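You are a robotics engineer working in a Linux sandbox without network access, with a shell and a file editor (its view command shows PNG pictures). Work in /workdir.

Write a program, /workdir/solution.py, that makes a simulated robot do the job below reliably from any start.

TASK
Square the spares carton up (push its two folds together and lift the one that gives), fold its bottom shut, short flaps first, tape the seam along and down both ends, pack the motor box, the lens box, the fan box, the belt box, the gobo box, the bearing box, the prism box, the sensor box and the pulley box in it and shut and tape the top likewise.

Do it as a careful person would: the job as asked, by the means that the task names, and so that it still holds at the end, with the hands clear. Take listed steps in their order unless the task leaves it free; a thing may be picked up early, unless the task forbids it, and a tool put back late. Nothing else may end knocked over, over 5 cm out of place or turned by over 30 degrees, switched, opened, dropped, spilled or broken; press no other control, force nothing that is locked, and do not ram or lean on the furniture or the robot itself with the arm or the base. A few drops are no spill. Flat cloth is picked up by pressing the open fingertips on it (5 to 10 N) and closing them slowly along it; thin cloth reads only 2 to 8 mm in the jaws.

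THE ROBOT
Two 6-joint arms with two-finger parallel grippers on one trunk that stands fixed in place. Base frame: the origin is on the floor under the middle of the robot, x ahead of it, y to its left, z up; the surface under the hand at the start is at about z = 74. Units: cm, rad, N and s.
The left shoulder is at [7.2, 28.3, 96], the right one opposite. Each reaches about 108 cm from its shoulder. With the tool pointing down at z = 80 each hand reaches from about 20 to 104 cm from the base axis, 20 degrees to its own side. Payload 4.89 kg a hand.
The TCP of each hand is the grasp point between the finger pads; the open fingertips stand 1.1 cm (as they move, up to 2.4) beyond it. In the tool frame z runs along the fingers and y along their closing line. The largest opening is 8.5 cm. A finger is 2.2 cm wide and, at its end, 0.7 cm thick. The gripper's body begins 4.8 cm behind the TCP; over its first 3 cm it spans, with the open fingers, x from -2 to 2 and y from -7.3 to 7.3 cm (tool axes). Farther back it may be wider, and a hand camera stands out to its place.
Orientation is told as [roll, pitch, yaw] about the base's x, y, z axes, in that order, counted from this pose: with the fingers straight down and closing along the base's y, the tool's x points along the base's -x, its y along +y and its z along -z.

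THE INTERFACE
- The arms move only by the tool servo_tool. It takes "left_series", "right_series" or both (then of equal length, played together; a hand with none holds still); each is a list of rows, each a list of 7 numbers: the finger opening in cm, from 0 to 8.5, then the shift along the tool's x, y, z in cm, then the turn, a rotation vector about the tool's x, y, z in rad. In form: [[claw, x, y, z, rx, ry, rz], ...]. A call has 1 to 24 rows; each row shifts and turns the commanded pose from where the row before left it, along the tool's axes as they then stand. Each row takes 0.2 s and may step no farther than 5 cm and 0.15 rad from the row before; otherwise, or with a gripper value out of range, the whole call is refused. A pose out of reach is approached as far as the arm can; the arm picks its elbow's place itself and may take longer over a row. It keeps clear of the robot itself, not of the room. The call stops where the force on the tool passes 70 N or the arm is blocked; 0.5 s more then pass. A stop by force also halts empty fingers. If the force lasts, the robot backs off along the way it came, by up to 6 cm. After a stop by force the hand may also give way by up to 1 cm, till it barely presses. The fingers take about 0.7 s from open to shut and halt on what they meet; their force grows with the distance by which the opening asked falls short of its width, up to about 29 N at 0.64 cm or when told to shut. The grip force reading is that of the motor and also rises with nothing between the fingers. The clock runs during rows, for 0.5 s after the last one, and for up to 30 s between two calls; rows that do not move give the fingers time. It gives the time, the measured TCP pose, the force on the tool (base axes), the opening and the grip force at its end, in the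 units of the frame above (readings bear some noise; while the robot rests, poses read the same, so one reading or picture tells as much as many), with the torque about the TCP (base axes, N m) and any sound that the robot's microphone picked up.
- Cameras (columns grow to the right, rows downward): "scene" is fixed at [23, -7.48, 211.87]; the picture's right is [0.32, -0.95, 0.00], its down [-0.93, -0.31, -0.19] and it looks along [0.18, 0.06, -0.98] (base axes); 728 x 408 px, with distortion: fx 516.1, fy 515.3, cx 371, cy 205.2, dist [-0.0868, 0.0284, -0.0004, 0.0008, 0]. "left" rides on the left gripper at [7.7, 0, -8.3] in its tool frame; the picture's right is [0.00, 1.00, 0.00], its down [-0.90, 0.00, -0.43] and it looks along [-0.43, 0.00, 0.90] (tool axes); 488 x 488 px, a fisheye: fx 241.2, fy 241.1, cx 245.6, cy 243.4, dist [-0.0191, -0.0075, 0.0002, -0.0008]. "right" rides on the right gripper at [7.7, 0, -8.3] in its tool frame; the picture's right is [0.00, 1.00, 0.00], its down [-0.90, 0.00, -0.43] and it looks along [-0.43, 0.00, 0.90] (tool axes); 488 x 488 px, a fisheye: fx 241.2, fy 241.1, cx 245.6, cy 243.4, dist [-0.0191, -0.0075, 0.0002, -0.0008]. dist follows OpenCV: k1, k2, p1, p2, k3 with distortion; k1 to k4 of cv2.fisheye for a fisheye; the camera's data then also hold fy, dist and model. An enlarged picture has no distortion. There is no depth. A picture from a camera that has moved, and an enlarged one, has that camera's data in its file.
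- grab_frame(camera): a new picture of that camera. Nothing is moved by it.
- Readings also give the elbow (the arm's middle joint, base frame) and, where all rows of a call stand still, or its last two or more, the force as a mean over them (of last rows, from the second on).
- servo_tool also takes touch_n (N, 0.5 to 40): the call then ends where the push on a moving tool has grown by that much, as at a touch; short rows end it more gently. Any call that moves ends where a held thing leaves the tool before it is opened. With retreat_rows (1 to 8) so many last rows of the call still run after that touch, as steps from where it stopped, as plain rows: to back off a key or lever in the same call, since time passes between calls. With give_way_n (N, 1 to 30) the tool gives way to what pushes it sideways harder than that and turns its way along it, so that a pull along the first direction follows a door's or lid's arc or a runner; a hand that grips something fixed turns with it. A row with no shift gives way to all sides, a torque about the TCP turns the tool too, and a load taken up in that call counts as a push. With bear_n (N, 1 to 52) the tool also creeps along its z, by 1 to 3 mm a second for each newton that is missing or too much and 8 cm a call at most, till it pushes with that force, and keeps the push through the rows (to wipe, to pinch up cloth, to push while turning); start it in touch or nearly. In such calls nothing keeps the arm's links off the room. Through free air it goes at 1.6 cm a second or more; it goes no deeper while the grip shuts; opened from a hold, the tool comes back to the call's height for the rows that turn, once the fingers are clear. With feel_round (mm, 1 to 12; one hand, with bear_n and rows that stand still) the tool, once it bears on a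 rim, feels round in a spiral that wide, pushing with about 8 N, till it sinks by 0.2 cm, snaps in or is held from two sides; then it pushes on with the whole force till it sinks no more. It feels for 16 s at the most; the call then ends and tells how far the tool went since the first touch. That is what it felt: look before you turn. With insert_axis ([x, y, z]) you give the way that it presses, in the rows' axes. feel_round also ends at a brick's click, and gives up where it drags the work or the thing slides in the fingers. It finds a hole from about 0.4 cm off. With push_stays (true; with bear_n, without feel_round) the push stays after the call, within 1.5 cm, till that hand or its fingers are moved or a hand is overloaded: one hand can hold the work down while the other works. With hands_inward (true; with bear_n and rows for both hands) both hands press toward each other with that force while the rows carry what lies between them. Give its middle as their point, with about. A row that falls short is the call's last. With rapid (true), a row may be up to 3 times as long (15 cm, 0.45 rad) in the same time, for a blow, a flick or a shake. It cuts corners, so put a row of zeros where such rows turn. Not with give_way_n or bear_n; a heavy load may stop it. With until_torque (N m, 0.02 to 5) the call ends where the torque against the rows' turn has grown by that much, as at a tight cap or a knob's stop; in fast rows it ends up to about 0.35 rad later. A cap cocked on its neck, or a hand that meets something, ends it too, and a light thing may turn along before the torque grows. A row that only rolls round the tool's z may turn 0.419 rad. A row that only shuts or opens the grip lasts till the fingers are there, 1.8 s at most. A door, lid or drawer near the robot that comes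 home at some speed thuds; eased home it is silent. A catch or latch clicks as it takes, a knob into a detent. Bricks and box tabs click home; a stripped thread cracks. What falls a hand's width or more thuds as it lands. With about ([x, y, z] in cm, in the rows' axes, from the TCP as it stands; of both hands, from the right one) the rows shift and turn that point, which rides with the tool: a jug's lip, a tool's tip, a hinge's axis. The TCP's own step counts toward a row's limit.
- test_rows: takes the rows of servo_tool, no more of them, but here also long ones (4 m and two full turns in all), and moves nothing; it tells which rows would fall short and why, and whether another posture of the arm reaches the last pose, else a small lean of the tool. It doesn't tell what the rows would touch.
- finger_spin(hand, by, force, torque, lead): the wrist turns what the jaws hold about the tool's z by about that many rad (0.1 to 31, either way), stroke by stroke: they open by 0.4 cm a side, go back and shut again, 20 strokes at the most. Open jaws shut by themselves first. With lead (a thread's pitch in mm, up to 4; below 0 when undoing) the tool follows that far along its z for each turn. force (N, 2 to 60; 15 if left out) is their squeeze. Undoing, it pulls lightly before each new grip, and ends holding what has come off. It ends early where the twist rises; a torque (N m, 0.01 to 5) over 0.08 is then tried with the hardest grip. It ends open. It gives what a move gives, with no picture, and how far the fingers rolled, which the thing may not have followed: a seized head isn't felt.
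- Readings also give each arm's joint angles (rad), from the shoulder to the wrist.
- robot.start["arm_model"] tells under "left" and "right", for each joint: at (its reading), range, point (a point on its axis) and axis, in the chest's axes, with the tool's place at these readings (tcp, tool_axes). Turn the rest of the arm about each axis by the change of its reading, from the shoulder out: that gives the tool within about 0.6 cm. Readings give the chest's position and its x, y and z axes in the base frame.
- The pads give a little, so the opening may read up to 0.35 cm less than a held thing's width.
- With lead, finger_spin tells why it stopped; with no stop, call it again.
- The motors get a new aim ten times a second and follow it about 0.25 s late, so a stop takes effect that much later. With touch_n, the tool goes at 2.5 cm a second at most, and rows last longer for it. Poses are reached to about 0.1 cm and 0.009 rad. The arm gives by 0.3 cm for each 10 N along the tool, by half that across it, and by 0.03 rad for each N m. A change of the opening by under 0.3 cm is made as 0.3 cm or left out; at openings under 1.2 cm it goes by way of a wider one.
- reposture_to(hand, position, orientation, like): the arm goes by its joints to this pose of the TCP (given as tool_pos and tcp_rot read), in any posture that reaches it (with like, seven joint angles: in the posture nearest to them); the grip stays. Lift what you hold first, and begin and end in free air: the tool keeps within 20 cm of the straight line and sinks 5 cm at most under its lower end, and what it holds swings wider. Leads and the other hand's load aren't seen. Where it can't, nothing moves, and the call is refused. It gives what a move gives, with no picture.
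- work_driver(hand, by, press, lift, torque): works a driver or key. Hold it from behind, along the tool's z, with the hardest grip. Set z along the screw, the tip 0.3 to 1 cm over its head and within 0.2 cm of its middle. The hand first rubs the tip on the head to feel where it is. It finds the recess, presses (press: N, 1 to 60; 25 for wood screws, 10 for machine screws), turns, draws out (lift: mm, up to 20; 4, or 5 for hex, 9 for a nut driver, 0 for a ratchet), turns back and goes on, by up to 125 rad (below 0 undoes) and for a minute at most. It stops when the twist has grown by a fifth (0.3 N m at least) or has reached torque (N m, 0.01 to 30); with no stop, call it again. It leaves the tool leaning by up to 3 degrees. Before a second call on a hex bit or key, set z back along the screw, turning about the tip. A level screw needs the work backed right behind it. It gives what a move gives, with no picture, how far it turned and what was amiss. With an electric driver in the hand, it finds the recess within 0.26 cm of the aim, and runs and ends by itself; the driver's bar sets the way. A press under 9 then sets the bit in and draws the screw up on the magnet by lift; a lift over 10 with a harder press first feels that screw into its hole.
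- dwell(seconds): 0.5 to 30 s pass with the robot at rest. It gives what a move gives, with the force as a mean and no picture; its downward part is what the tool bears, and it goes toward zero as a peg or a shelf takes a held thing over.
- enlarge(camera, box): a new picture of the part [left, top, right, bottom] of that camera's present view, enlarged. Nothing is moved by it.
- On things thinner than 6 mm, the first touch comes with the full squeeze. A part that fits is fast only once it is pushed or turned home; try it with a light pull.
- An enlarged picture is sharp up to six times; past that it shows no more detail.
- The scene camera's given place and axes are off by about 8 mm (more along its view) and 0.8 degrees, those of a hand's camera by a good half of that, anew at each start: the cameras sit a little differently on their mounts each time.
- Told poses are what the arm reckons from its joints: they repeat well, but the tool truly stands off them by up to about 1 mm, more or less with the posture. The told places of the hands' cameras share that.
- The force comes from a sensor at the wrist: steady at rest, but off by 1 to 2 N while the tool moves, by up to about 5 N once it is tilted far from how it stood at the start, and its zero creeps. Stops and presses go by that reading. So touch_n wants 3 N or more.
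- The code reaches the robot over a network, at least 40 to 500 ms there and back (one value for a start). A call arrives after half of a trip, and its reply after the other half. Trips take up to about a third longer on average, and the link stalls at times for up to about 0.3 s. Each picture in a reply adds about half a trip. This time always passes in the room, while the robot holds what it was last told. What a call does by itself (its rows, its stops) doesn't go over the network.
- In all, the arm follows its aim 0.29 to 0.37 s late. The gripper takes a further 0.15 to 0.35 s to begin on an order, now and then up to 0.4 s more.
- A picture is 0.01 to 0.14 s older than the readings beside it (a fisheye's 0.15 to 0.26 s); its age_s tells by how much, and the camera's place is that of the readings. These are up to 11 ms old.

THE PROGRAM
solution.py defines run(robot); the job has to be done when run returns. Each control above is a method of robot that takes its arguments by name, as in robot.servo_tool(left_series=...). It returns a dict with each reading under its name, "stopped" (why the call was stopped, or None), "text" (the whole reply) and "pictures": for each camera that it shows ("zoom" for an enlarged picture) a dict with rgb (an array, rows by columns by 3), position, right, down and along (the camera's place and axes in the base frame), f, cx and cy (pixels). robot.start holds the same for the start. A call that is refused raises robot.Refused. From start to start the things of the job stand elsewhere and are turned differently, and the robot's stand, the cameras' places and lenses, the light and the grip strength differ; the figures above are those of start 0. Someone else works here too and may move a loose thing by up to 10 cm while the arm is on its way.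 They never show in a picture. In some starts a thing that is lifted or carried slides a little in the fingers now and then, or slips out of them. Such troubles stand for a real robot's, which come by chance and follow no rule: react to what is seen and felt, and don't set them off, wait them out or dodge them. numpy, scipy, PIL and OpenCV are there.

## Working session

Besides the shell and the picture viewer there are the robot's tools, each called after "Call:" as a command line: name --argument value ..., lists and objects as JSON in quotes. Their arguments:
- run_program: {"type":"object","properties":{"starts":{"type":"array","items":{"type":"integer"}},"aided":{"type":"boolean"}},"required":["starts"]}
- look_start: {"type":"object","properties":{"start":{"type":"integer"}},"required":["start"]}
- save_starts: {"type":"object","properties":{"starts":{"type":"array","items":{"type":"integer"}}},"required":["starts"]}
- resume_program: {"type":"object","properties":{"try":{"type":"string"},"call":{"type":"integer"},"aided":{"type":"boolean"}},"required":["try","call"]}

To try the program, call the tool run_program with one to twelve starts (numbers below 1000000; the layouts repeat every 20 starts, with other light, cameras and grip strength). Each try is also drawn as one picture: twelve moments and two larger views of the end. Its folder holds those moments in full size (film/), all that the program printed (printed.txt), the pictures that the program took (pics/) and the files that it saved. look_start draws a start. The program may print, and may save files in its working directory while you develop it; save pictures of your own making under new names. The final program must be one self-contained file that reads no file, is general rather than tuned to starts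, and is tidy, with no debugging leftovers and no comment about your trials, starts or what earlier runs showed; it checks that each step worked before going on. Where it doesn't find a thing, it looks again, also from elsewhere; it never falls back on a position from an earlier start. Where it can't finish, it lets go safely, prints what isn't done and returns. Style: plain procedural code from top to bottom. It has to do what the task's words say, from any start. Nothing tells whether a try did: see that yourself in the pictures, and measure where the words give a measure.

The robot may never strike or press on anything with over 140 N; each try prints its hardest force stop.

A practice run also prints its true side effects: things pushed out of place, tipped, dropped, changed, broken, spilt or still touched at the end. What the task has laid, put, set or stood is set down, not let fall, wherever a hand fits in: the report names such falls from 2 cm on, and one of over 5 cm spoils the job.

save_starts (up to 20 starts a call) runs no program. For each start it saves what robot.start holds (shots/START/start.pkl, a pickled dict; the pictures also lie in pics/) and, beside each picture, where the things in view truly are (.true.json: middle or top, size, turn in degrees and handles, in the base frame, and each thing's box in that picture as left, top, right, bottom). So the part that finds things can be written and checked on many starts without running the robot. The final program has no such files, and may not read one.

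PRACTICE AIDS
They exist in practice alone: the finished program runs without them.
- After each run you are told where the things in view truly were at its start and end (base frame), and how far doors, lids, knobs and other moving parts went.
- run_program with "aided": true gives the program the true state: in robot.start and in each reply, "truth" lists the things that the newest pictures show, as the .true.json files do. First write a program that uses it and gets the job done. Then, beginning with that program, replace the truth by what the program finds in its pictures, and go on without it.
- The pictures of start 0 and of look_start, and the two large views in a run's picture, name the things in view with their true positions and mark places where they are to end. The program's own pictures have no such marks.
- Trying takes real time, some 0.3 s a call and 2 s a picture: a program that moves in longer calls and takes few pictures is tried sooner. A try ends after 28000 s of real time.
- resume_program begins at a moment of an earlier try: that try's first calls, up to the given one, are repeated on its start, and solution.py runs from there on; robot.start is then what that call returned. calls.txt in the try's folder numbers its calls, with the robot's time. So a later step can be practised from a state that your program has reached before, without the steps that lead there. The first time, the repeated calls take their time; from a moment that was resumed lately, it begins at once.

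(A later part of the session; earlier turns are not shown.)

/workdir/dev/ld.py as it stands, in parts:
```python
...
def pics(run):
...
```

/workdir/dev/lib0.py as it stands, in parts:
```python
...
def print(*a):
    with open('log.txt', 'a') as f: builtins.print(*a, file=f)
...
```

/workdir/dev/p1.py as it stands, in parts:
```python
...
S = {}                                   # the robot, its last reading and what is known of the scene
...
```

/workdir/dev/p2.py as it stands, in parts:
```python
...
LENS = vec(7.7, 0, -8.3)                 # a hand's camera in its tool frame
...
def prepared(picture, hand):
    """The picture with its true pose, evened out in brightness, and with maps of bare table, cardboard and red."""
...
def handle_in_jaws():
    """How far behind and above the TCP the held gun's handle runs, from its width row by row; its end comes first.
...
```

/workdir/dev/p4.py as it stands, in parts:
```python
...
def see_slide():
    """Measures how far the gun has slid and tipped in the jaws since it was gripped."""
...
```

```bash
cd /workdir/dev; cat p3.py p5.py
```

```text
# ---------------------------------------------------------------- looking round

SHOULDERS = {'left': vec(7.2, 28.3, 96), 'right': vec(7.2, -28.3, 96)}
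HALVES = {'left': vec(52, 14), 'right': vec(52, -42)}
SURVEY = ((0, -10, 48), (-80, -28, 37), (-80, 22, 37), (0, 25, 33), (0, -12, 30), (80, 22, 37), (80, -28, 37))
SEARCH = ((0, -10, 48), (-80, 22, 42), (0, 22, 42), (80, 22, 42))


def raise_hands(height, hands=HANDS):
    """Straight up, to at least that height over the table; at the end of their reach the hands also draw in."""
    for inward in (0, 4, 8):
        goals = {}
        for h in hands:
            p, R = S['aim'][h]
            goals[h] = above(p + inward * unit(SHOULDERS[h] - p), max(height, p[2] - S['table'])), R
        if not move(**goals):
            return
    raise Trouble('the hands could not be raised')


def stand_by(hand):
    """Takes a hand up and out to its own side."""
    raise_hands(30, [hand])
    go(**{hand: (above(vec(48, 24 if hand == 'left' else -54), 30), DOWN)})


def tour(stops, targets):
    """Each hand's pictures of its target from several sides."""
    raise_hands(32, targets)
    pictures = {h: [] for h in targets}
    for stop in stops:
        move(**{h: viewpoint(above(p, 0), *stop) for h, p in targets.items()})
        for h in targets:
            pictures[h].append(photo(h))
    return pictures


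def feel_table(views):
    """Touches the table in the widest bare place."""
    cells = above(MAP_MIDDLE, 0) + MAP
    score = room(table_map(views)[0]) * (np.abs(cells[..., :2] - (50, 14)) < (12, 18)).all(-1)
    spot = cells[np.unravel_index(score.argmax(), score.shape)]
    go(left=[(above(spot, 25), DOWN, 0), (above(spot, 7), DOWN)])
    legs = ((3.6, 0.3), (1.4, 0.1), (-1, 0.1))
    if not any(move(left=(above(spot, z), DOWN), step=step, touch_n=4) for z, step in legs):
        raise Trouble('the table was not felt')
    S['table'] = pose('left')[0][2] - tip_reach(0)
    raise_hands(20, ['left'])


def survey():
    """Calibrates the hands' cameras, feels the table and finds the things on it."""
    pictures = tour(SURVEY, HALVES)
    for h, middle in HALVES.items():
        S['mount'][h] = mount_error(pictures[h], above(middle, 1))
        outer = level_grid(above(middle + (0, 8 if h == 'left' else -20), 0), 16, 1)
        first = pictures[h][0]
        S['tone'][h] = np.median(tones(sample(first['rgb'], project(first, outer))), axis=(0, 1))
    views = [prepared(pictures[h][i], h) for i in range(len(SURVEY)) for h in HANDS]
    feel_table(views)
    S['carton'] = find_flat(views, vec(50, -20, -60), 24, 90)
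    if S['carton'] is None:
        look_at_flat(vec(50, -20, -60), 24, 90)
    S['gun'] = find_gun(views[1::2], vec(54, -55, 0), 20, 60)
    if S['gun'] is None:
        S['gun'] = look_at_gun(vec(54, -55, 0), 20, 60)
    if S['gun'] is None:
        raise Trouble('the tape gun was not found')
    hidden = under(S['carton'], FLAT_LENGTH + 1, TUBE + 1)
    S['boxes'] = find_boxes(views, list(BOXES), hidden)
    S['floor'] = table_map(views)[0] | hidden
    if len(S['boxes']) < len(BOXES):
        search_boxes(list(BOXES), hidden)
    for at, size in S['boxes'].values():
        S['floor'] |= under(at, size[0] + 3, size[1] + 3)


def search_boxes(names, hidden):
    """Looks over the table again for the named boxes."""
    for middle in (HALVES['left'], vec(45, 24), vec(56, 4)):
        views = [prepared(p, 'left') for p in tour(SEARCH, {'left': middle})['left']]
        found = find_boxes(views, names, hidden)
        S['boxes'].update(found)
        if len(found) == len(names):
            break
    return found


def pair_of_views(middle, attempt, hands=HANDS):
    """Two views of a point, which differ with the attempt: one by each hand, or both by the right one."""
    raise_hands(32, hands)
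    lean, distance, swing = ((30, 40, 0), (35, 46, 25), (25, 50, -25))[attempt]
    if hands == HANDS:
        move(left=viewpoint(middle, swing - 80, lean, distance), right=viewpoint(middle, swing + 80, lean, distance))
        return [view(h) for h in HANDS]
    views = []
    for yaw in (125, 70):
        move(right=viewpoint(middle, yaw + swing / 2, lean + 5, distance))
        views.append(view('right'))
    return views


def look_at_flat(guess, reach=12, swing=40):
    for attempt in range(3):
        at = find_flat(pair_of_views(above(guess, 0), attempt), guess, reach, swing)
        if at is not None:
            S['carton'] = at
            return at
    raise Trouble('the flat carton was not found')


def look_at_carton(shapes, hands=HANDS):
    """Finds the carton near where it was and tells which of the shapes fits it best."""
    for attempt in range(3):
        views = pair_of_views(above(S['carton'], shapes[0][..., 2].max() / 2), attempt, hands)
        fits = [fit_block(views, corners, S['carton'], 12, 30) for corners in shapes]
        best = int(np.argmax([score for _, score in fits]))
        if fits[best][1] > 0.5:
            S['carton'] = fits[best][0]
            return best
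    raise Trouble('the carton was not found as it should stand')


def look_at_gun(guess, reach=12, swing=40):
    raise_hands(26, ['right'])
    for distance in (34, 44, 52):
        views = []
        for yaw, lean in ((70, 15), (0, 0)):
            move(right=viewpoint(above(guess, 3) - 4 * axes(guess[2])[0], guess[2] + yaw, lean, distance))
            views.append(view('right'))
        at = find_gun(views, guess, reach, swing)
        if at is not None:
            return at
    return None


# ---------------------------------------------------------------- handling the boxes

SEAM, ROLLING = -55, -87                 # the carton's heading while it is worked on, and while it is rolled over


def tilted(yaw, tilt):
    return leaning(-axes(yaw)[0], tilt)


def holding(base, yaw, tilt, width):
    """The hand's pose on a box whose underside's middle is at `base`."""
    R = tilted(yaw, tilt)
    return base + UP * (0.5 + 1.1 * abs(R[2, 0])) - R[:, 2] * (tip_reach(width) - 0.5) + UP * 0.5, R


def grasps(name, carton, tilt, heading=SEAM):
    """The ways to take a box, best first: heading, width between the jaws, opening.

    A good way has room for the fingers, keeps the camera and the wrist over bare table and has not failed just now."""
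    at, size = S['boxes'][name]
    others = [(a, *s[:2]) for n, (a, s) in S['boxes'].items() if n != name] + [carton]
    ways = []
    for quarter in range(4):
        yaw, width = SEAM + wrap(at[2] + 90 * quarter - SEAM), size[1 - quarter % 2]
        tips = placed([(x, y * (width / 2 + 0.5), 0) for x in (-1.3, 0, 1.3) for y in (-1, 1)], (at[0], at[1], yaw))
        clear = min([distance_to(tips, *o).min() for o in others] + [9])
        hand = above(at, 2) + vec(LENS, (0, 0, -20)) @ tilted(yaw, tilt).T
        cost = (8 * max(2 - clear, 0) + 0.6 * max(6 - room_at(S['floor'], hand).min(), 0)
                + (wrap(yaw - heading) / 90) ** 2 + 2 * sum(abs(wrap(yaw - missed)) < 45 for missed in S['missed']))
        ways.append((cost, yaw, width, width + np.clip(2 * (clear - 0.7), 1.0, 2.6)))
    return [way[1:] for way in sorted(ways) if abs(way[1] - SEAM) < 140]


def look_at_box(name):
    """Updates a box's pose from right above it; False if it is not there."""
    at, size = S['boxes'][name]
    for yaw, lean in ((SEAM, 0), (0, 15)):
        move(left=viewpoint(above(at, size[2]), yaw, lean, 29))
        views = [view('left')]
        box = fit_box(views, name, at, 1.6)
        box = box and fit_box(views, name, box[0], 1.6)
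        if box and is_box(views, name, *box):
            S['boxes'][name] = box
            return True
    return False


def locate(name, hidden):
    """Looks for a box where it was, and then all over the table."""
    if name in S['boxes'] and look_at_box(name):
        return True
    return name in search_boxes([n for n in BOXES if n not in S['packed']], hidden) and look_at_box(name)


def pick(name, tilt, ways):
    """Takes a box off the table with the left hand; returns its heading and its width in the jaws, or None."""
    for yaw, width, opening in ways:
        p, R = holding(above(S['boxes'][name][0], 0), yaw, tilt, width)
        if not move(left=[(p + UP * 19, R, opening), (p + UP * 4.5, R)]):
            if not move(left=(p, R), step=0.5, touch_n=6):
                grip('left', 0)
                if abs(gap('left') - width) < 0.6 and not move(left=shifted('left', UP * 4.6), step=1.5):
                    S['missed'] = []
                    return yaw, width
            S['missed'].append(yaw)
            let_go(width)
            return None
        raise_hands(24, ['left'])
    return None


def lower(base, yaw, tilt, width, floor=0.0):
    """Lowers the held box till it stands, at `base` or deeper; returns the height of its underside."""
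    p, R = holding(base, yaw, tilt, width)
    depth = base[2] - S['table'] - floor
    for z, step, touch in ((0.6, 0.5, 6), (-1.2, 0.1, 3), (-1.3 - depth, 0.25, 4)):
        if move(left=(p + UP * z, R), step=step, touch_n=touch):
            break
    return floor + depth + pose('left')[0][2] - p[2]


def let_go(width):
    grip('left', width + 1.3)
    go(left=shifted('left', UP * 4.5), step=1.5)
    raise_hands(24, ['left'])


def move_box(name, busy, carton, tilt=0, heading=SEAM):
    """Sets a box down at a free place on the left, outside the busy cells."""
    held = pick(name, tilt, grasps(name, carton, tilt, heading))
    if not held:
        return
    (yaw, width), (at, size) = held, S['boxes'][name]
    cells = above(MAP_MIDDLE, 0) + MAP
    handy = (np.abs(cells[..., :2] - (52, 22)) < (17, 18)).all(-1)
    free = S['floor'].copy()
    for other, (a, s) in S['boxes'].items():
        free &= ~under(a, *s[:2]) | (other == name)
    fits = np.minimum(room(free), 6.0) * handy * (room(~busy) > 3.6)
    spot = cells[np.unravel_index((fits - 0.01 * np.linalg.norm(cells - above(at, 0), axis=-1)).argmax(), fits.shape)]
    if tilt:
        raise_hands(24, ['left'])
        move(left=holding(spot + UP * 21, SEAM, tilt, width))
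    move(left=holding(spot + UP * 4.6, SEAM, tilt, width), step=3)
    if gap('left') > width - 1:
        lower(spot, SEAM, tilt, width)
        S['boxes'][name] = (vec(spot[0], spot[1], at[2] + SEAM - yaw), size)
    let_go(width)


def clear_space(busy):
    """Moves the boxes that stand in the busy cells out of the way."""
    flat = (S['carton'], FLAT_LENGTH + 1, TUBE + 1)
    for _ in range(2 * len(BOXES)):
        inside = [n for n, (at, size) in S['boxes'].items() if (under(at, *size[:2]) & busy).any()]
        if not inside:
            return
        name = max(inside, key=lambda n: S['boxes'][n][0][1])
        if locate(name, under(*flat)):
            move_box(name, busy, flat)
    raise Trouble('the boxes could not be moved out of the way')


# ---------------------------------------------------------------- squaring and turning the carton

def distance_to_gun(points):
    local = own_frame(points, S['gun'])
    parts = [distance_to(points, (*placed([middle], S['gun'])[0, :2], S['gun'][2]), *size)
             for middle, size in (((-8.7, -1.6, 0), (13.4, 2.4)), ((11.5, -3.5, 0), (8, 5.6)))]
    return np.min(parts + [np.linalg.norm(local[..., :2] - HUB[:2], axis=-1) - 5.6], axis=0)


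def squeeze(along):
    """The force with which the hands press toward each other."""
    return (force('right') - force('left')) @ along / 2


def close_in(poses, half, along, newtons):
    """Brings the hands together till they squeeze with that force; returns half their distance."""
    idle = squeeze(along)
    for _ in range(6):
        move(**poses(half), step=0.35)
        excess = squeeze(along) - idle - newtons
        if abs(excess) < 2.5:
            return half
        half += np.clip(excess / 32, -0.35, 0.35)
    return None


def slide_flat(goal):
    """Takes the flat carton by two opposite edges and slides it toward a pose."""
    at = S['carton']
    turn = wrap(goal[2] - at[2])
    quarter = min(range(4), key=lambda k: abs(wrap(at[2] + 90 * k + 90 + np.clip(turn / 2, -15, 15))))
    heading = wrap(at[2] + 90 * quarter)
    turn = np.clip(heading + turn, -138, -50) - heading
    wide = (FLAT_LENGTH, TUBE)[quarter % 2] / 2 + 2.1

    def fingers(middle, turned, half, height, offset):
        along, across = axes(heading + turned)
        p = above(middle, height + tip_reach(0)) + across * offset
        return {'left': (p - along * half, down(heading + turned), 0),
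                'right': (p + along * half, down(heading + turned + 180), 0)}

    offsets = sorted(range(-10, 11),
                     key=lambda o: 0.1 * abs(o) - min(distance_to_gun(fingers(at, 0, wide, 0, o)['right'][0]), 4))
    offset = next((o for o in offsets if in_reach(*[fingers(at, 0, wide, z, o) for z in (14, -0.5)])), None)
    if offset is None:
        raise Trouble('the flat carton lies out of reach')
    go(**fingers(at, 0, wide, 14, offset))
    go(**fingers(at, 0, wide, 6, offset))
    if not move(**fingers(at, 0, wide, 0.42, offset), step=0.5, touch_n=5):
        half = close_in(lambda h: fingers(at, 0, h, 0.42, offset), wide - 1.1, axes(heading)[0], 8)
        if half:
            swivel = goal - (min(abs(turn) / 4, 5), 0, 0)
            stops = [fingers(swivel, turn * t, half, 0.42, offset) for t in np.linspace(0, 1, 9)]
            stops += [fingers(goal, turn, h, 0.42, offset) for h in (half, wide)]
            if not move(**{h: [stop[h] for stop in stops] for h in HANDS}, step=1.2, turn=0.06):
                at = vec(goal[0], goal[1], at[2] + turn)
    look_at_flat(at, 16)


def make_room():
    """Brings the flat carton to where both hands can work it, with nothing near."""
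    goal = vec(50, -14.5, -82)
    while distance_to_gun(above(goal, 0) - (3, 0, 0)) < 25.5:
        goal[1] += 0.5
    S['bench'] = goal - (0, 0.5, 0)
    stand_by('right')
    clear_space(MAP_MIDDLE[1] + MAP[..., 1] < goal[1] + 25.5)
    look_at_flat(S['carton'])
    for _ in range(6):
        if np.linalg.norm((S['carton'] - goal)[:2]) < 2.5 and abs(wrap(S['carton'][2] - goal[2])) < 5:
            return
        slide_flat(goal)
    raise Trouble('the flat carton could not be brought to the middle')


def push_folds(newtons, height):
    """Pushes the flat carton's folds together, lifts the right one and leads it well past square.

    The right hand's outer fingertip pushes at that height; its inner one later caps the fold."""
    yaw = S['carton'][2]
    along, across = axes(yaw)
    origin = above(S['carton'], 0) - along * (FLAT_LENGTH / 2 + 1)
    straddling = rot(across, 10) @ down(yaw + 90)

    def stop(s, z, tilt=0):
        R = rot(across, -tilt)
        return origin + along * s + UP * z + R @ (2.4 * UP - 1.1 * along), R @ down(yaw), 0

    def pusher(s, z):
        return origin + along * s + UP * z + straddling @ vec(0, 4.25, -1.1), straddling, 8.5

    def raised(deg):
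        c, s = np.cos(np.radians(deg)), np.sin(np.radians(deg))
        z = WIDTH * s + np.interp(deg, [20, 40, 90, 105, 115], [height - 0.52, -0.28, -0.28, -0.48, -0.78])
        x = np.interp(deg, [40, 80], [WIDTH * c + CARD * s, ((z - CARD) * c + CARD) / s])
        x -= np.interp(deg, [10, 20, 40, 90, 110], [yielded, 0.55 * yielded, 0.8, 0.4, 0.3])
        tilt, low = (np.interp(deg, [40, 70, 90, 110], values) for values in ([0, 15, 30, 48], [0.15, 0.75, 2.2, 5.0]))
        wall = np.interp(deg, [40, 70], [-CARD * s, ((low - CARD) * c - CARD) / s])
        return stop(wall, low, tilt), pusher(LENGTH + x, z)

    def lift(*angles):
        left, right = zip(*map(raised, angles))
        return move(left=list(left), right=list(right), step=0.5, turn=0.06)

    start = FLAT_LENGTH + 2.4
    go(left=[stop(0, z) for z in (14, 2)], right=[pusher(start, z) for z in (14, 2)])
    if move(left=stop(0, 0.15), right=pusher(start, height), step=0.3, touch_n=6):
        return
    if not move(right=pusher(FLAT_LENGTH - 2, height), step=0.25, touch_n=10):
        return
    for _ in range(5):
        missing = newtons - force('right') @ along
        if missing > 3:
            move(right=shifted('right', -along * min(1.2, missing / 17)), step=0.4)
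    yielded = (pusher(FLAT_LENGTH, height)[0] - S['aim']['right'][0]) @ along
    if yielded > 4.5 or lift(5, 10) or lift(15, 20, 30) or force('right') @ along > 27:
        move(right=[pusher(FLAT_LENGTH - 0.5, 2), pusher(start, 1)], step=0.5)
        return
    lift(*range(40, 111, 10))
    go(left=[shifted('left', -along * 3 + UP * 2), shifted('left', -along * 12 + UP * 12)])
    move(right=[raised(deg)[1] for deg in (*range(115, 131, 5), 134, *range(130, 64, -5))], step=0.9)
    go(right=shifted('right', along * 2 + UP * 6))


def lying(deg):
    """The corners of the tube on its side, with its short walls raised by an angle."""
    corners = block(LENGTH + 2 * CARD, TUBE, 0, (WIDTH + 2 * CARD) * np.sin(np.radians(deg)))
    corners[..., 0] += WIDTH / 2 * np.cos(np.radians(deg)) * vec(-1, 1)
    return corners


def square_up():
    for newtons, height in ((42, 0.6), (50, 0.75), (55, 0.45), (55, 0.6)):
        push_folds(newtons, height)
        if look_at_carton([lying(deg) for deg in (70, 82, 58, 40, 20, 4)]) < 3:
            return
    raise Trouble('the carton could not be squared up')


def clamping(middle, yaw, half, spin):
    """Both hands' poses with their fingertips on the carton's end walls."""
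    along = axes(yaw)[0]
    poses = {}
    for hand, out in zip(HANDS, (-along, along)):
        R = rot(along, spin) @ leaning(out, 45)
        poses[hand] = (middle + out * half + R @ vec(1.1, 0, -2.0), R, 6.0)
    return poses


def turn_carton(stance, new_height, heading):
    """Clamps the carton by its end walls and stands it on the bench place at a heading.

    Where the height of the walls' middle is to change, it is rolled a quarter turn away from the robot.
    Returns the numbers of quarter turns that it may have made."""
    corners, height, offset = stance
    yaw, spin, wide = S['carton'][2], 45 * (new_height != height), corners[..., 0].max() + 2.3
    middle = above(S['carton'], height) + axes(yaw)[1] * offset
    go(**clamping(above(middle, 27), yaw, wide, spin))
    half, rolled = None, [0]
    if not move(**clamping(middle, yaw, wide, spin), step=2):
        half = close_in(lambda h: clamping(middle, yaw, h, spin), 10.9, axes(yaw)[0], 14)
    if half:
        high = 16.5 if spin else height + 1
        states = [(middle, yaw, half, spin), (above(middle, high), yaw, half, spin),
                  (above(S['bench'], high), heading, half, -spin),
                  (above(S['bench'], new_height + 1), heading, half, -spin)]
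        poses = [clamping(*[a + (b - a) * t for a, b in zip(start, end)])
                 for start, end in zip(states, states[1:]) for t in (0.25, 0.5, 0.75, 1)]
        stopped = move(**{h: [p[h] for p in poses] for h in HANDS}, step=1.5, turn=0.08)
        if spin:
            rolled = [1] if not stopped and squeeze(axes(heading)[0]) > 6 else [0, 1]
        middle, yaw, spin = above(S['bench'], new_height - 1), heading, -spin
        move(**clamping(middle, yaw, half, spin), step=0.15, touch_n=4)
        S['carton'] = vec(middle[0], middle[1], yaw)
    middle[2] += S['aim']['left'][0][2] - clamping(middle, yaw, wide, spin)['left'][0][2]
    move(**clamping(middle, yaw, wide, spin), step=0.6)
    go(**clamping(above(middle, 27), yaw, wide, spin))
    go(**clamping(above(middle, 32), yaw, wide, 0))
    return rolled


def stand_carton(*stances):
    """Rolls the carton from the first of some stances through to the last and heads it for the work."""
    now = 0
    for _ in range(3 * len(stances) + 1):
        last = now == len(stances) - 1
        heading = SEAM if last else ROLLING
        astray = np.linalg.norm((S['carton'] - S['bench'])[:2]) - stances[now][2]
        ready = abs(S['carton'][2] - heading) < (4 if last else 12) and astray < (2 if last else 9.5)
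        if ready and last:
            return
        rolled = turn_carton(stances[now], stances[now + ready][1], heading)
        now += rolled[look_at_carton([stances[now + k][0] for k in rolled])]
    raise Trouble('the carton could not be turned')


# ---------------------------------------------------------------- packing

# The carton's stances: its corners, and the height and sideways offset of its walls' middle.
SQUARED = (lying(70), 7.7, 0)
BOTTOM_UP = (block(*OUTER, 0, TUBE), 12.35, 0)
BOTTOM_SHUT = (block(*OUTER, 0, ONE_END_SHUT), 12.35, 0)
ON_ITS_SIDE = (block(OUTER[0], ONE_END_SHUT, 0, OUTER[1]), 7.85, 3.6)
UPRIGHT = (block(*OUTER, 0, ONE_END_SHUT), 5.15, 0)

# The hand fits in only over the seam, so the boxes go in three stacks there.
PLACES, LEANS = (-5.1, 0.4, 5.9), (-26, -7, 10)
FLOORS, CEILINGS = (0.9, 0.35, 0.9), (9.3, 9.7, 9.3)
PLAN = (0, 1, 2, 2, 0, 1, 2, 0, 1)


def next_stack(levels):
    """The stack for the next box: as planned, unless the rest would then not fit."""
    done = len(S['packed'])
    heights = vec(*[size[2] for size, _ in BOXES.values()])[done:]
    choices = np.indices([3] * len(heights)).reshape(len(heights), -1).T
    tops = levels + ((choices[..., None] == range(3)) * heights[:, None]).sum(1)
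    return choices[(30 * np.maximum(tops - CEILINGS, 0).sum(1) + (choices != PLAN[done:]).sum(1)).argmin(), 0]


def watch_carton():
    """Looks with the right hand whether the open carton still stands where it did, and else finds it anew."""
    lookout = viewpoint(above(S['bench'], 9), 80, 45, 55)
    move(right=lookout)
    at, score = fit_block([view('right')], UPRIGHT[0], S['carton'], 12, 30)
    if score < 0.4 or np.linalg.norm((at - S['carton'])[:2]) > 0.8:
        look_at_carton([UPRIGHT[0]])
        move(right=lookout)


def tip_flat(name, carton):
    """Tips a box that stands on a narrow side onto its broad one."""
    at, size = S['boxes'][name]
    held = pick(name, 30, [way for way in grasps(name, carton, 30) if way[1] == size[0]])
    if held:
        move(left=holding(above(at, 4.6), held[0], -30, held[1]))
        lower(above(at, 1), held[0], -30, held[1])
        let_go(held[1])


def put_in(name, levels):
    """Tries to set a box on one of the stacks; tells whether it is in the carton."""
    carton = (S['carton'], *OUTER)
    if not locate(name, under(*carton)):
        return S['let fall'] == name
    at, size = S['boxes'][name]
    if distance_to(above(at, 0), *carton) < 12:
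        local = own_frame(above(at, 0), S['carton'])[:2]
        x, y = np.clip(local, -vec(*OUTER) / 2, vec(*OUTER) / 2) - local
        close_by = distance_to(above(MAP_MIDDLE, 0) + MAP, *carton) < 10
        move_box(name, close_by, carton, 30, S['carton'][2] + np.degrees(np.arctan2(y, x)))
        return False
    if size != BOXES[name][0]:
        tip_flat(name, carton)
        return False
    k = next_stack(levels)
    held = pick(name, LEANS[k], grasps(name, carton, LEANS[k]))
    if not held:
        return False
    yaw, width = held

    def over_stack(height):
        return above(S['carton'], height) + axes(S['carton'][2])[0] * PLACES[k], S['carton'][2], LEANS[k], width

    raise_hands(22.5, ['left'])
    if gap('left') > width - 1:
        S['let fall'] = name
        move(left=holding(*over_stack(20)))
        watch_carton()
        move(left=holding(*over_stack(19)))
    if gap('left') < width - 1:
        return False
    levels[k] = lower(*over_stack(levels[k]), FLOORS[k])
    if gap('left') < width - 1 or levels[k] + size[2] < CEILINGS[k] + 0.3:
        levels[k] += size[2]
        let_go(width)
        return True
    go(left=[holding(*over_stack(20))] + [holding(above(at, z), yaw, LEANS[k], width) for z in (20, 4)])
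    lower(above(at, 0), yaw, LEANS[k], width)
    let_go(width)
    return False


def pack():
    levels = vec(*FLOORS)
    S['let fall'] = None
    watch_carton()
    for name in BOXES:
        if not any(put_in(name, levels) for _ in range(9)):
            raise Trouble('the %s box could not be packed' % name)
        S['packed'].append(name)
        S['boxes'].pop(name, None)


# ---------------------------------------------------------------- the job

def shut_bottom():
    stand_carton(SQUARED, BOTTOM_UP)
    seal(BOTTOM_UP, ONE_END_SHUT)


def turn_upright():
    stand_carton(BOTTOM_SHUT, ON_ITS_SIDE, UPRIGHT)


def shut_top():
    look_at_carton([UPRIGHT[0]])
    seal(UPRIGHT, BOTH_ENDS_SHUT)


STEPS = (('finding the things', survey), ('making room', make_room), ('squaring the carton up', square_up),
         ('shutting and taping the bottom', shut_bottom), ('turning the carton upright', turn_upright),
         ('packing the boxes', pack), ('shutting and taping the top', shut_top))


def let_go_safely():
    """Sets down what the hands hold and takes them clear."""
    for hand in HANDS:
        if S['opening'][hand] == 0 and gap(hand) > 1.5:
            move(**{hand: shifted(hand, -UP * 40)}, step=0.4, touch_n=4)
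            grip(hand, min(gap(hand) + 2, 8.5))
            move(**{hand: shifted(hand, -S['aim'][hand][1][:, 2] * 7)}, step=1.5)
        move(**{hand: shifted(hand, UP * max(S['table'] + 30 - pose(hand)[0][2], 0))}, step=2)


def run(robot):
    S.update(robot=robot, reading=robot.start, heard='', moved=False, table=74.0, mount={}, tone={})
    S.update(aim={h: pose(h) for h in HANDS}, opening={h: 8.5 for h in HANDS}, packed=[], missed=[])
    for i, (_, step) in enumerate(STEPS):
        try:
            step()
        except (Trouble, robot.Refused) as why:
            print('Stopped because %s. Not done: %s.' % (why, ', '.join(name for name, _ in STEPS[i:])))
            let_go_safely()
            return
    print('The carton is packed, and taped at the bottom and the top.')
```

```bash
cd /workdir/dev; ls /workdir | head -50; ls -d /workdir/*/100_start218 /workdir/*100_start218* 2>/dev/null; cat pv.py; cat ld.py; python3 pv.py 100_start218 4 0.7 200 295 right
```

```text
__pycache__
dev
pics
runs
shots
solution.py
start0
/workdir/runs/100_start218
import sys,glob
from PIL import Image, ImageDraw
d=glob.glob('/workdir/runs/'+sys.argv[1]+'*')[0]; cols=int(sys.argv[2]); sc=float(sys.argv[3]); a,b=map(int,sys.argv[4:6])
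fs=[f for f in sorted(glob.glob(d+'/pics/*.png')) if a<=int(f.split('/')[-1].split('_')[0])<=b]
if len(sys.argv)>6: fs=[f for f in fs if sys.argv[6] in f]
w=int(488*sc); h=int(330*sc)
W=Image.new('RGB',(w*cols,h*((len(fs)+cols-1)//cols)))
for k,f in enumerate(fs):
    i=Image.open(f).convert('RGB').crop((0,0,488,330)).resize((w,h),Image.LANCZOS); ImageDraw.Draw(i).text((3,3),f.split('/')[-1][:-4],fill=(255,255,0)); W.paste(i,((k%cols)*w,(k//cols)*h))
W.save('/tmp/m.png'); print(len(fs))
import glob,json,numpy as np,cv2,sys,os
exec(''.join(open('/workdir/dev/p%d.py'%i).read() for i in range(1,6)))
def load(f):
    j=json.load(open(f[:-4]+'.json'))
    p={k:(np.array(v,float) if isinstance(v,list) else v) for k,v in j.items()}
    p['rgb']=cv2.imread(f)[...,::-1].copy(); p['n']=int(os.path.basename(f).split('_')[0]); p['hand']=os.path.basename(f)[:-4].split('_')[1]
    return p
def pics(run):
    d=glob.glob('/workdir/runs/'+run+'*')[0]
    P=[load(f) for f in sorted(glob.glob(d+'/pics/*.png'),key=lambda f:int(os.path.basename(f).split('_')[0])) if 'scene' not in f and not os.path.basename(f).startswith('000')]
    S.update(table=74.0,mount={},tone={})
    for h,middle in HALVES.items():
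        ps=[p for p in P if p['hand']==h][:7]
        S['mount'][h]=mount_error(ps,above(middle,1))
        outer = level_grid(above(middle + (0, 8 if h == 'left' else -20), 0), 16, 1)
        S['tone'][h] = np.median(tones(sample(ps[0]['rgb'], project(ps[0], outer))), axis=(0, 1))
    return P
def V(P,a,b): return [prepared(p,p['hand']) for p in P if a<=p['n']<=b]
np.set_printoptions(precision=2,suppress=True)
12
```

View /tmp/m.png

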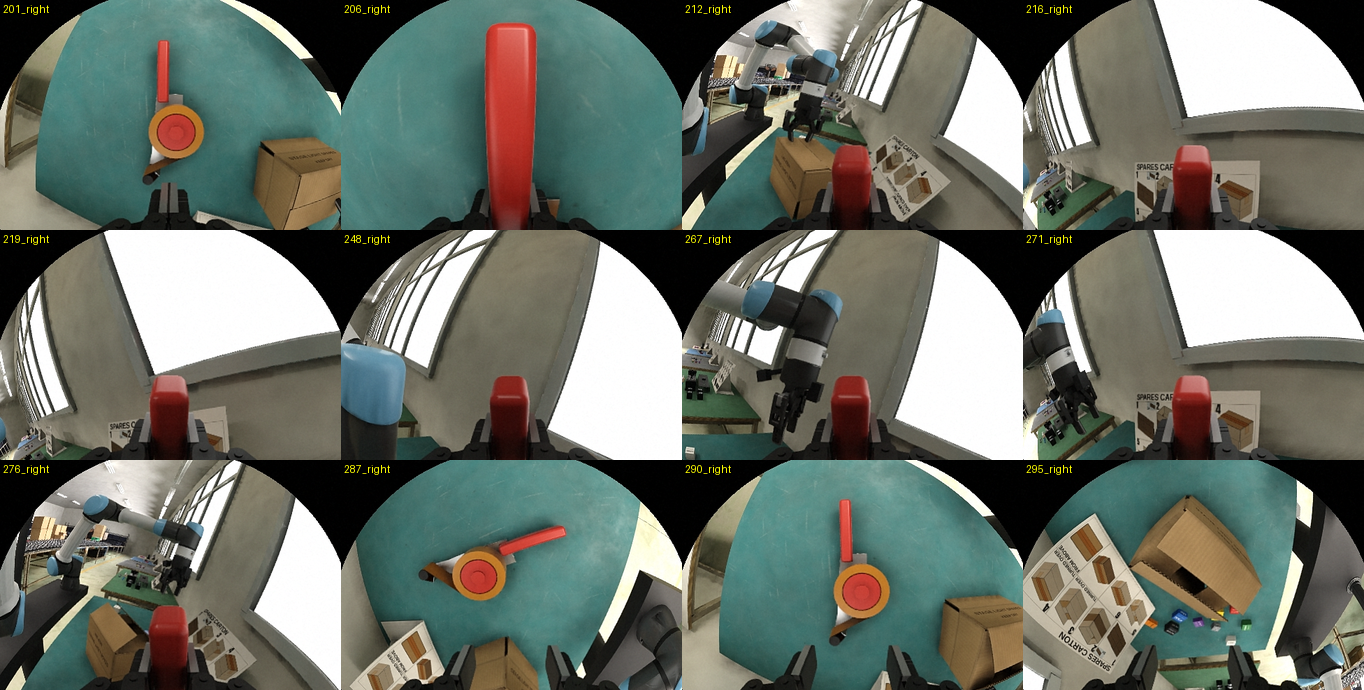

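```bash
cd /workdir/runs/100_start218; ls; sed -n 165,250p calls.txt | cut -c1-260; cat printed.txt
```

```text
calls.txt
film
film.png
pics
printed.txt
solution.py
165 266.0 s dwell
166 266.1 s grab_frame
167 268.6 s servo_tool
168 269.7 s dwell
169 269.7 s grab_frame
170 271.9 s servo_tool
171 274.6 s servo_tool
172 276.5 s servo_tool
173 277.6 s dwell
174 277.6 s grab_frame
175 283.1 s servo_tool
176 286.2 s servo_tool
177 287.9 s servo_tool
178 289.0 s dwell
179 289.0 s grab_frame
180 290.1 s servo_tool
181 292.4 s reposture_to
182 293.5 s dwell
183 293.5 s grab_frame
184 295.1 s servo_tool
185 296.1 s dwell
186 296.2 s grab_frame
187 297.3 s servo_tool
188 298.4 s dwell
189 299.4 s servo_tool
190 300.3 s servo_tool
191 301.2 s servo_tool
192 302.1 s servo_tool
193 303.0 s servo_tool
194 303.9 s servo_tool
195 304.8 s servo_tool
196 305.6 s servo_tool
197 306.5 s servo_tool
198 307.4 s servo_tool
199 308.3 s servo_tool
200 309.2 s servo_tool
201 310.1 s servo_tool
202 311.0 s servo_tool
203 311.9 s servo_tool
204 312.8 s servo_tool
205 313.6 s servo_tool
206 314.5 s servo_tool
207 315.4 s servo_tool
208 316.3 s servo_tool
209 317.2 s servo_tool
210 321.5 s servo_tool
211 322.8 s servo_tool
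212 323.8 s dwell
213 323.9 s grab_frame
214 324.8 s servo_tool
215 325.9 s dwell
216 326.8 s servo_tool
217 327.6 s servo_tool
218 328.5 s servo_tool
219 329.4 s servo_tool
220 330.3 s servo_tool
221 331.2 s servo_tool
222 332.1 s servo_tool
223 333.0 s servo_tool
224 333.9 s servo_tool
225 334.8 s servo_tool
226 335.6 s servo_tool
227 336.5 s servo_tool
228 337.8 s servo_tool
229 339.6 s servo_tool
230 340.7 s dwell
231 340.8 s grab_frame
232 342.5 s servo_tool
233 344.7 s servo_tool
234 345.7 s dwell
235 345.8 s grab_frame
236 346.7 s servo_tool
237 349.0 s reposture_to
238 350.1 s dwell
239 350.1 s grab_frame
240 351.5 s servo_tool
241 357.0 s servo_tool
242 360.9 s servo_tool
243 363.2 s servo_tool
244 365.6 s servo_tool
245 367.2 s servo_tool
246 368.9 s servo_tool
247 371.6 s servo_tool
248 372.7 s dwell
249 372.7 s grab_frame
250 375.3 s servo_tool
The taping was broken off because the roller did not meet the carton.
The carton is packed, and taped at the bottom and the top.
```

```bash
cd /workdir/dev; ls /workdir/runs/100_start218/film; cat > /tmp/h.py <<'E'
from ld import *
import ld
P=pics('100_start218')
Cl=np.column_stack([(0,1,0),(-0.90,0,-0.43),(-0.43,0,0.90)]).astype(float)
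Cl/=np.linalg.norm(Cl,axis=0)
def go_(n):
    p=[q for q in P if q['n']==n and q['hand']=='right'][0]
    C=np.column_stack([p['right'],p['down'],p['along']]); R=C@Cl.T
    ld.view=lambda h: prepared(p,h)
    ld.pose=lambda h:(p['position']-R@LENS,R)
    return ld.handle_in_jaws(), p['position']-R@LENS
S['reading']={'right_finger_gap':2.1}
S['handle']=go_(206)[0]
print(S['handle'][0][[0,1,-1]],S['handle'][1][[0,1,-1]])
for n in (212,216,219,248,267,271,276):
    h,p=go_(n); ld.see_slide(); print(n,S.get('slide'),p, h and (h[0][[0,1,-1]],h[1][[0,1,-1]]))
E
cp /tmp/h.py h1.py; python3 h1.py
```

```text
00_0s.png
01_36s.png
02_87s.png
03_127s.png
04_186s.png
05_298s.png
06_413s.png
07_637s.png
08_752s.png
09_882s.png
10_1090s.png
11_1210s.png
[11.27 10.63  7.16] [0.75 0.74 0.86]
212 (np.float64(6.6043375842557035), np.float64(-8.158081790890535)) [ 54.78 -55.56 104.79] (array([4.64, 3.71, 2.18]), array([-0.67, -1.26,  1.23]))
216 (np.float64(6.431372805585236), np.float64(-11.784964198089137)) [ 63.97 -34.37 109.82] (array([4.86, 3.59, 2.12]), array([ 0.09, -1.43,  1.15]))
219 (np.float64(6.7691812457384835), np.float64(-17.565764559906107)) [ 65.62 -36.65 108.59] (array([4.51, 3.6 , 2.09]), array([-0.34, -0.86,  1.11]))
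248 (np.float64(6.6812211515463655), np.float64(-18.467556951958397)) [ 53.94 -19.43 119.47] (array([4.53, 3.63, 2.06]), array([-0.87, -1.32,  1.08]))
267 (np.float64(6.685660891175988), np.float64(-19.315355072552705)) [ 53.85 -19.26 114.99] (array([4.52, 3.69, 2.14]), array([-0.9 , -1.2 ,  1.18]))
271 (np.float64(6.461222016964195), np.float64(-13.932856955338162)) [ 64.01 -34.38 109.92] (array([4.83, 3.69, 2.13]), array([ 0.11, -1.09,  1.16]))
276 (np.float64(6.534750276986904), np.float64(-14.774838283283888)) [ 54.83 -55.59 111.19] (array([4.74, 3.59, 2.11]), array([-0.37, -1.54,  1.13]))
```

```bash
cd /workdir/dev; cat dbg.py | head -80; cat sl.sh; grep -h "slide" /workdir/runs/09[0-9]*/printed.txt /workdir/runs/101*/printed.txt | head -20
```

```text
# ======== dev only
import pickle, builtins, traceback, warnings, time
warnings.filterwarnings('ignore')
np.set_printoptions(precision=2, suppress=True, linewidth=170)
D = dict(n=0, T={}, pics=0, verbose=False)
def log(*a):
    with open('log.txt', 'a') as f: builtins.print(*a, file=f)
_call = call
def call(name, **args):
    D['n'] += 1
    if D['n'] > D.get('n0', 0) + 1300: raise RuntimeError('too many calls')
    try: r = _call(name, **args)
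    except Exception as e:
        log('#%d %s REFUSED %s' % (D['n'], name, e)); raise
    if r.get('truth'):
        D['last'] = {t['name']: t for t in r['truth']}; D['T'].update(D['last'])
    for k, p in (r.get('pictures') or {}).items():
        pickle.dump(dict(p, truth=D.get('last'), cam=args.get('camera'), reading={a: b for a, b in S['reading'].items() if a not in ('pictures', 'truth', 'text', 'arm_model')}), open('q%03d.pkl' % D['n'], 'wb'))
    extra = [l[:200] for l in r['text'].split('\n') if l and l.split(':')[0] not in r and name in ('servo_tool', 'reposture_to')]
    if r.get('stops so far') and r.get('stops so far') != D.get('stops'): D['stops'] = r.get('stops so far'); extra.append(D['stops'])
    if 'held thing' in (r.get('stopped') or '') and gap('left') > 5.5 and gap('right') > 3 and not extra and not r.get('heard'): return r
    if D['verbose'] and name not in ('grab_frame', 'enlarge') or extra or (r.get('stopped') and ('touch_n' not in args or 'passed' in r['stopped'] or 'blocked' in r['stopped'])) or (r.get('heard') or 'rip') != 'rip':
        st(name[:5], *extra)
    return r
def st(tag='', *more):
    r = S['reading']
    log('#%d %s t%.0f' % (D['n'], tag, r['time']), 'L', pose('left')[0].round(1), force('left').round(1), gap('left'), 'R', pose('right')[0].round(1), force('right').round(1), gap('right'), (r['stopped'] or '')[:(300 if 'passed' in (r['stopped'] or '') or 'block' in (r['stopped'] or '') else 60)], r.get('heard') or '', *more)
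def shot(name, cam='scene', box=None):
    r = call('grab_frame', camera=cam) if box is None else call('enlarge', camera=cam, box=box)
    p = next(iter(r['pictures'].values())); cv2.imwrite('v_%s.png' % name, p['rgb'][..., ::-1])
    T = D.get('last', {}); c = T.get('spares carton', {})
    log('   ', name, '#%d' % D['n'], c.get('centre'), c.get('yaw'), c.get('tilt'), 'in', T.get('spares carton inside', {}).get('top'), T.get('spares carton inside', {}).get('yaw'),
        ' '.join('%s=%.1f' % (''.join(w[0] for w in n.split()[2:]), t['now']) for n, t in sorted(T.items()) if 'now' in t))
    return p
def dev_init(robot, n0=0):
    S.update(robot=robot, heard='', moved=False, table=74.0, reading=robot.start, mount={}, packed=[], missed=[]); S['tone'] = {}
    D['n'] = D['n0'] = n0
    if 'left_tool_pos' not in robot.start: rest()
    r = S['reading']
    S['aim'] = {h: pose(h) for h in HANDS}
    S['opening'] = {h: 0 if r[h + '_grasp_force'] > 10 and gap(h) < 3 else min(8.5, gap(h)) for h in HANDS}
    for t in robot.start.get('truth') or []: D['T'][t['name']] = t

def keep(tag):
    """state for a later resume"""
    pickle.dump({k: v for k, v in S.items() if k not in ('robot', 'reading')}, open('state_%s.pkl' % tag, 'wb'))
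    c = D['T'].get('spares carton', {}); i = D['T'].get('spares carton inside', {})
    log('== %s at #%d t%.0f' % (tag, D['n'], S['reading']['time']), 'mine', S.get('carton'), 'true', c.get('centre'), c.get('yaw'), c.get('tilt'), 'in', i.get('top'), i.get('yaw'),
        ' '.join('%s=%.0f' % (''.join(w[0] for w in n.split()[2:]), t['now']) for n, t in sorted(D['T'].items()) if 'now' in t and abs(t['now']) > 2))
def traced(name):
    f = globals()[name]
    def g(*a, **k):
        r = f(*a, **k)
        log('  %s%s #%d ->' % (name, tuple(x for x in a if isinstance(x, (str, int, float))), D['n']), r)
        return r
    globals()[name] = g

_move = move
def move(*a, **k):
    why = _move(*a, **k)
    if why and 'fell short' in why: st('SHORT', why, {h: (w if isinstance(w, tuple) else w[-1])[0].round(1) for h, w in k.items() if h in HANDS}, S['reading'][why.split()[1] + '_joint angles'])
    return why
def restore(robot, blob, n0):
    import base64, zlib
    dev_init(robot, n0); aim = S['aim']
    S.update(pickle.loads(zlib.decompress(base64.b64decode(blob))))
    S.setdefault('slide', (0, 0))
    if 'table tone' in S: S['tone'] = S.pop('table tone')
def staged(name):
    f = globals()[name]
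    def g(*a, **k):
        r = f(*a, **k)
        D[name] = D.get(name, 0) + 1
        keep('%s%d' % (name, D[name]))
        if r is not None: log('     ->', r, '')
        if name == 'survey': log('     table', S['table'])
        return r
    globals()[name] = g
_roll = roll
#!/bin/bash
d=$(ls -d /workdir/runs/$1* | tail -1); grep -v "^#.*left hand): the held\|^  press\|^     roll" $d/log.txt | sed 's/np.float64//g; s/ mine .*//; s/\(\.[0-9][0-9]\)[0-9]*/\1/g' | cut -c1-${2:-200}; cat $d/printed.txt
```

```bash
cd /workdir/dev; sed -n 80,200p dbg.py; cat tf.py; grep -H "slid" /workdir/runs/0[89][0-9]*/log.txt /workdir/runs/101*/log.txt | sed 's/np.float64//g; s/\(\.[0-9]\)[0-9]*/\1/g; s/.workdir.runs.//' | awk '{print}' | wc -l
```

```text
_roll = roll
def roll(points, normal, newtons):
    for p in points:
        push = _roll([p], normal, newtons)
        D.setdefault('rolls', []).append('%.1f,%.1f@%d:%.1f/%.1f%s' % (*p, push, S['face'], (S['reading'].get('heard') or ' ')[0].strip()))
    if len(points) > 1 or points[0][2] > 40 and points[0][0] < -11 and 'snap' in S['heard']: log('     roll #%d' % D['n'], gap('right'), ' '.join(D.pop('rolls')))
    return push
_see_slide = see_slide
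def see_slide():
    _see_slide(); g = D.get('last', {}).get('red tape gun'); p, R = pose('right'); true = ''
    if g: c, h = [(vec(*x) - p) @ R @ DOWN for x in (g['centre'], g['handles'][0])]; true = '%.2f %.1f' % (c[0] - 4.5, np.degrees(np.arctan((h[2] - c[2] - 0.025) / 9.35)))
    log('   slide #%d %.2f %.1f true' % (D['n'], *S['slide']), true)
def instrument():
    for n in ('pick', 'lower', 'look_at_flat', 'look_at_carton', 'look_at_gun', 'search_boxes', 'close_in', 'press', 'slide_flat', 'push_folds', 'tip_flat', 'move_box', 'find_fallen_gun'): traced(n)
    for n in ('survey', 'make_room', 'square_up', 'turn_carton', 'stand_carton', 'fold_short_flaps', 'fold_long_flaps', 'take_gun', 'tape_seam', 'put_gun_back', 'is_taped', 'put_in', 'pack', 'carry_gun_home', 'fetch_gun'): staged(n)
    globals()['STEPS'] = tuple((a, globals()[f.__name__]) for a, f in STEPS)
    def init(self, *a): log('TROUBLE #%d' % D['n'], *a, ' < '.join('%s:%d' % (f.name, f.lineno) for f in traceback.extract_stack()[-2:-9:-1] if f.name != 'g')); Exception.__init__(self, *a)
    Trouble.__init__ = init
_run = run
def run(robot):
    for t in robot.start.get('truth') or []: D['T'][t['name']] = t
    instrument()
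    try: _run(robot); log('END #%d' % D['n'])
    except Exception: log(traceback.format_exc())
428
```

```bash
cd /workdir/dev; grep -H "   slide #" /workdir/runs/0[789][0-9]*/log.txt /workdir/runs/101*/log.txt | sed 's/.workdir.runs.//; s/.log.txt://' | awk '$4>0.8 || $7>0.8' | head -120
```

```text
088_start125   slide #476 1.14 1.9 true 1.22 1.7
089_start133   slide #293 0.00 -2.7 true 10.90 0.1
090_start133   slide #293 11.00 0.0 true 10.92 0.1
091_start133   slide #316 11.00 0.0 true 11.74 1.9
094_start131   slide #318 1.71 1.3 true 1.54 0.8
094_start131   slide #322 1.66 1.0 true 1.59 1.2
094_start131   slide #326 1.70 1.4 true 1.48 1.3
096_start131   slide #612 5.90 -1.2 true 
096_start131   slide #616 5.89 -1.5 true 
096_start131   slide #619 5.86 -0.2 true 
096_start131   slide #640 6.02 3.2 true 
096_start131   slide #676 6.12 -0.3 true 6.08 1.8
096_start131   slide #702 6.01 -6.4 true 6.06 1.3
096_start131   slide #706 5.79 -1.5 true 6.00 1.9
096_start131   slide #710 6.02 1.5 true 5.94 1.4
097_start200   slide #634 11.00 0.0 true 
097_start200   slide #638 11.00 0.0 true 
097_start200   slide #642 11.00 0.0 true 9.03 2.2
097_start200   slide #646 11.00 0.0 true 9.06 2.3
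097_start200   slide #650 11.00 0.0 true 8.98 2.6
097_start204   slide #317 0.83 10.6 true 0.69 9.9
097_start208   slide #698 0.89 8.2 true 0.57 7.0
097_start208   slide #725 0.86 8.2 true 0.61 7.3
097_start208   slide #729 0.89 7.9 true 0.68 7.0
097_start208   slide #733 0.91 9.0 true 0.60 7.0
```

```bash
cd /workdir/dev; grep -n "reposture" /workdir/runs/100_start214/calls.txt; ls /workdir/runs/100_start214/pics | tail -50 | tr '\n' ' '; cat /workdir/runs/100_start214/printed.txt; python3 pv.py 100_start214 5 0.6 700 1200
```

```text
219:219 467.5 s reposture_to
314:314 620.1 s reposture_to
612:612 1265.0 s reposture_to
707:707 1420.2 s reposture_to
780:780 1570.1 s reposture_to
875:875 1723.5 s reposture_to
796_right.json 796_right.png 799_right.json 799_right.png 804_left.json 804_left.png 805_right.json 805_right.png 808_left.json 808_left.png 809_right.json 809_right.png 824_right.json 824_right.png 827_right.json 827_right.png 831_right.json 831_right.png 834_right.json 834_right.png 839_right.json 839_right.png 844_right.json 844_right.png 848_right.json 848_right.png 851_right.json 851_right.png 872_right.json 872_right.png 909_right.json 909_right.png 936_right.json 936_right.png 940_right.json 940_right.png 944_right.json 944_right.png 955_right.json 955_right.png 958_right.json 958_right.png 962_left.json 962_left.png 963_right.json 963_right.png 966_left.json 966_left.png 967_right.json 967_right.png The carton is packed, and taped at the bottom and the top.
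32
```

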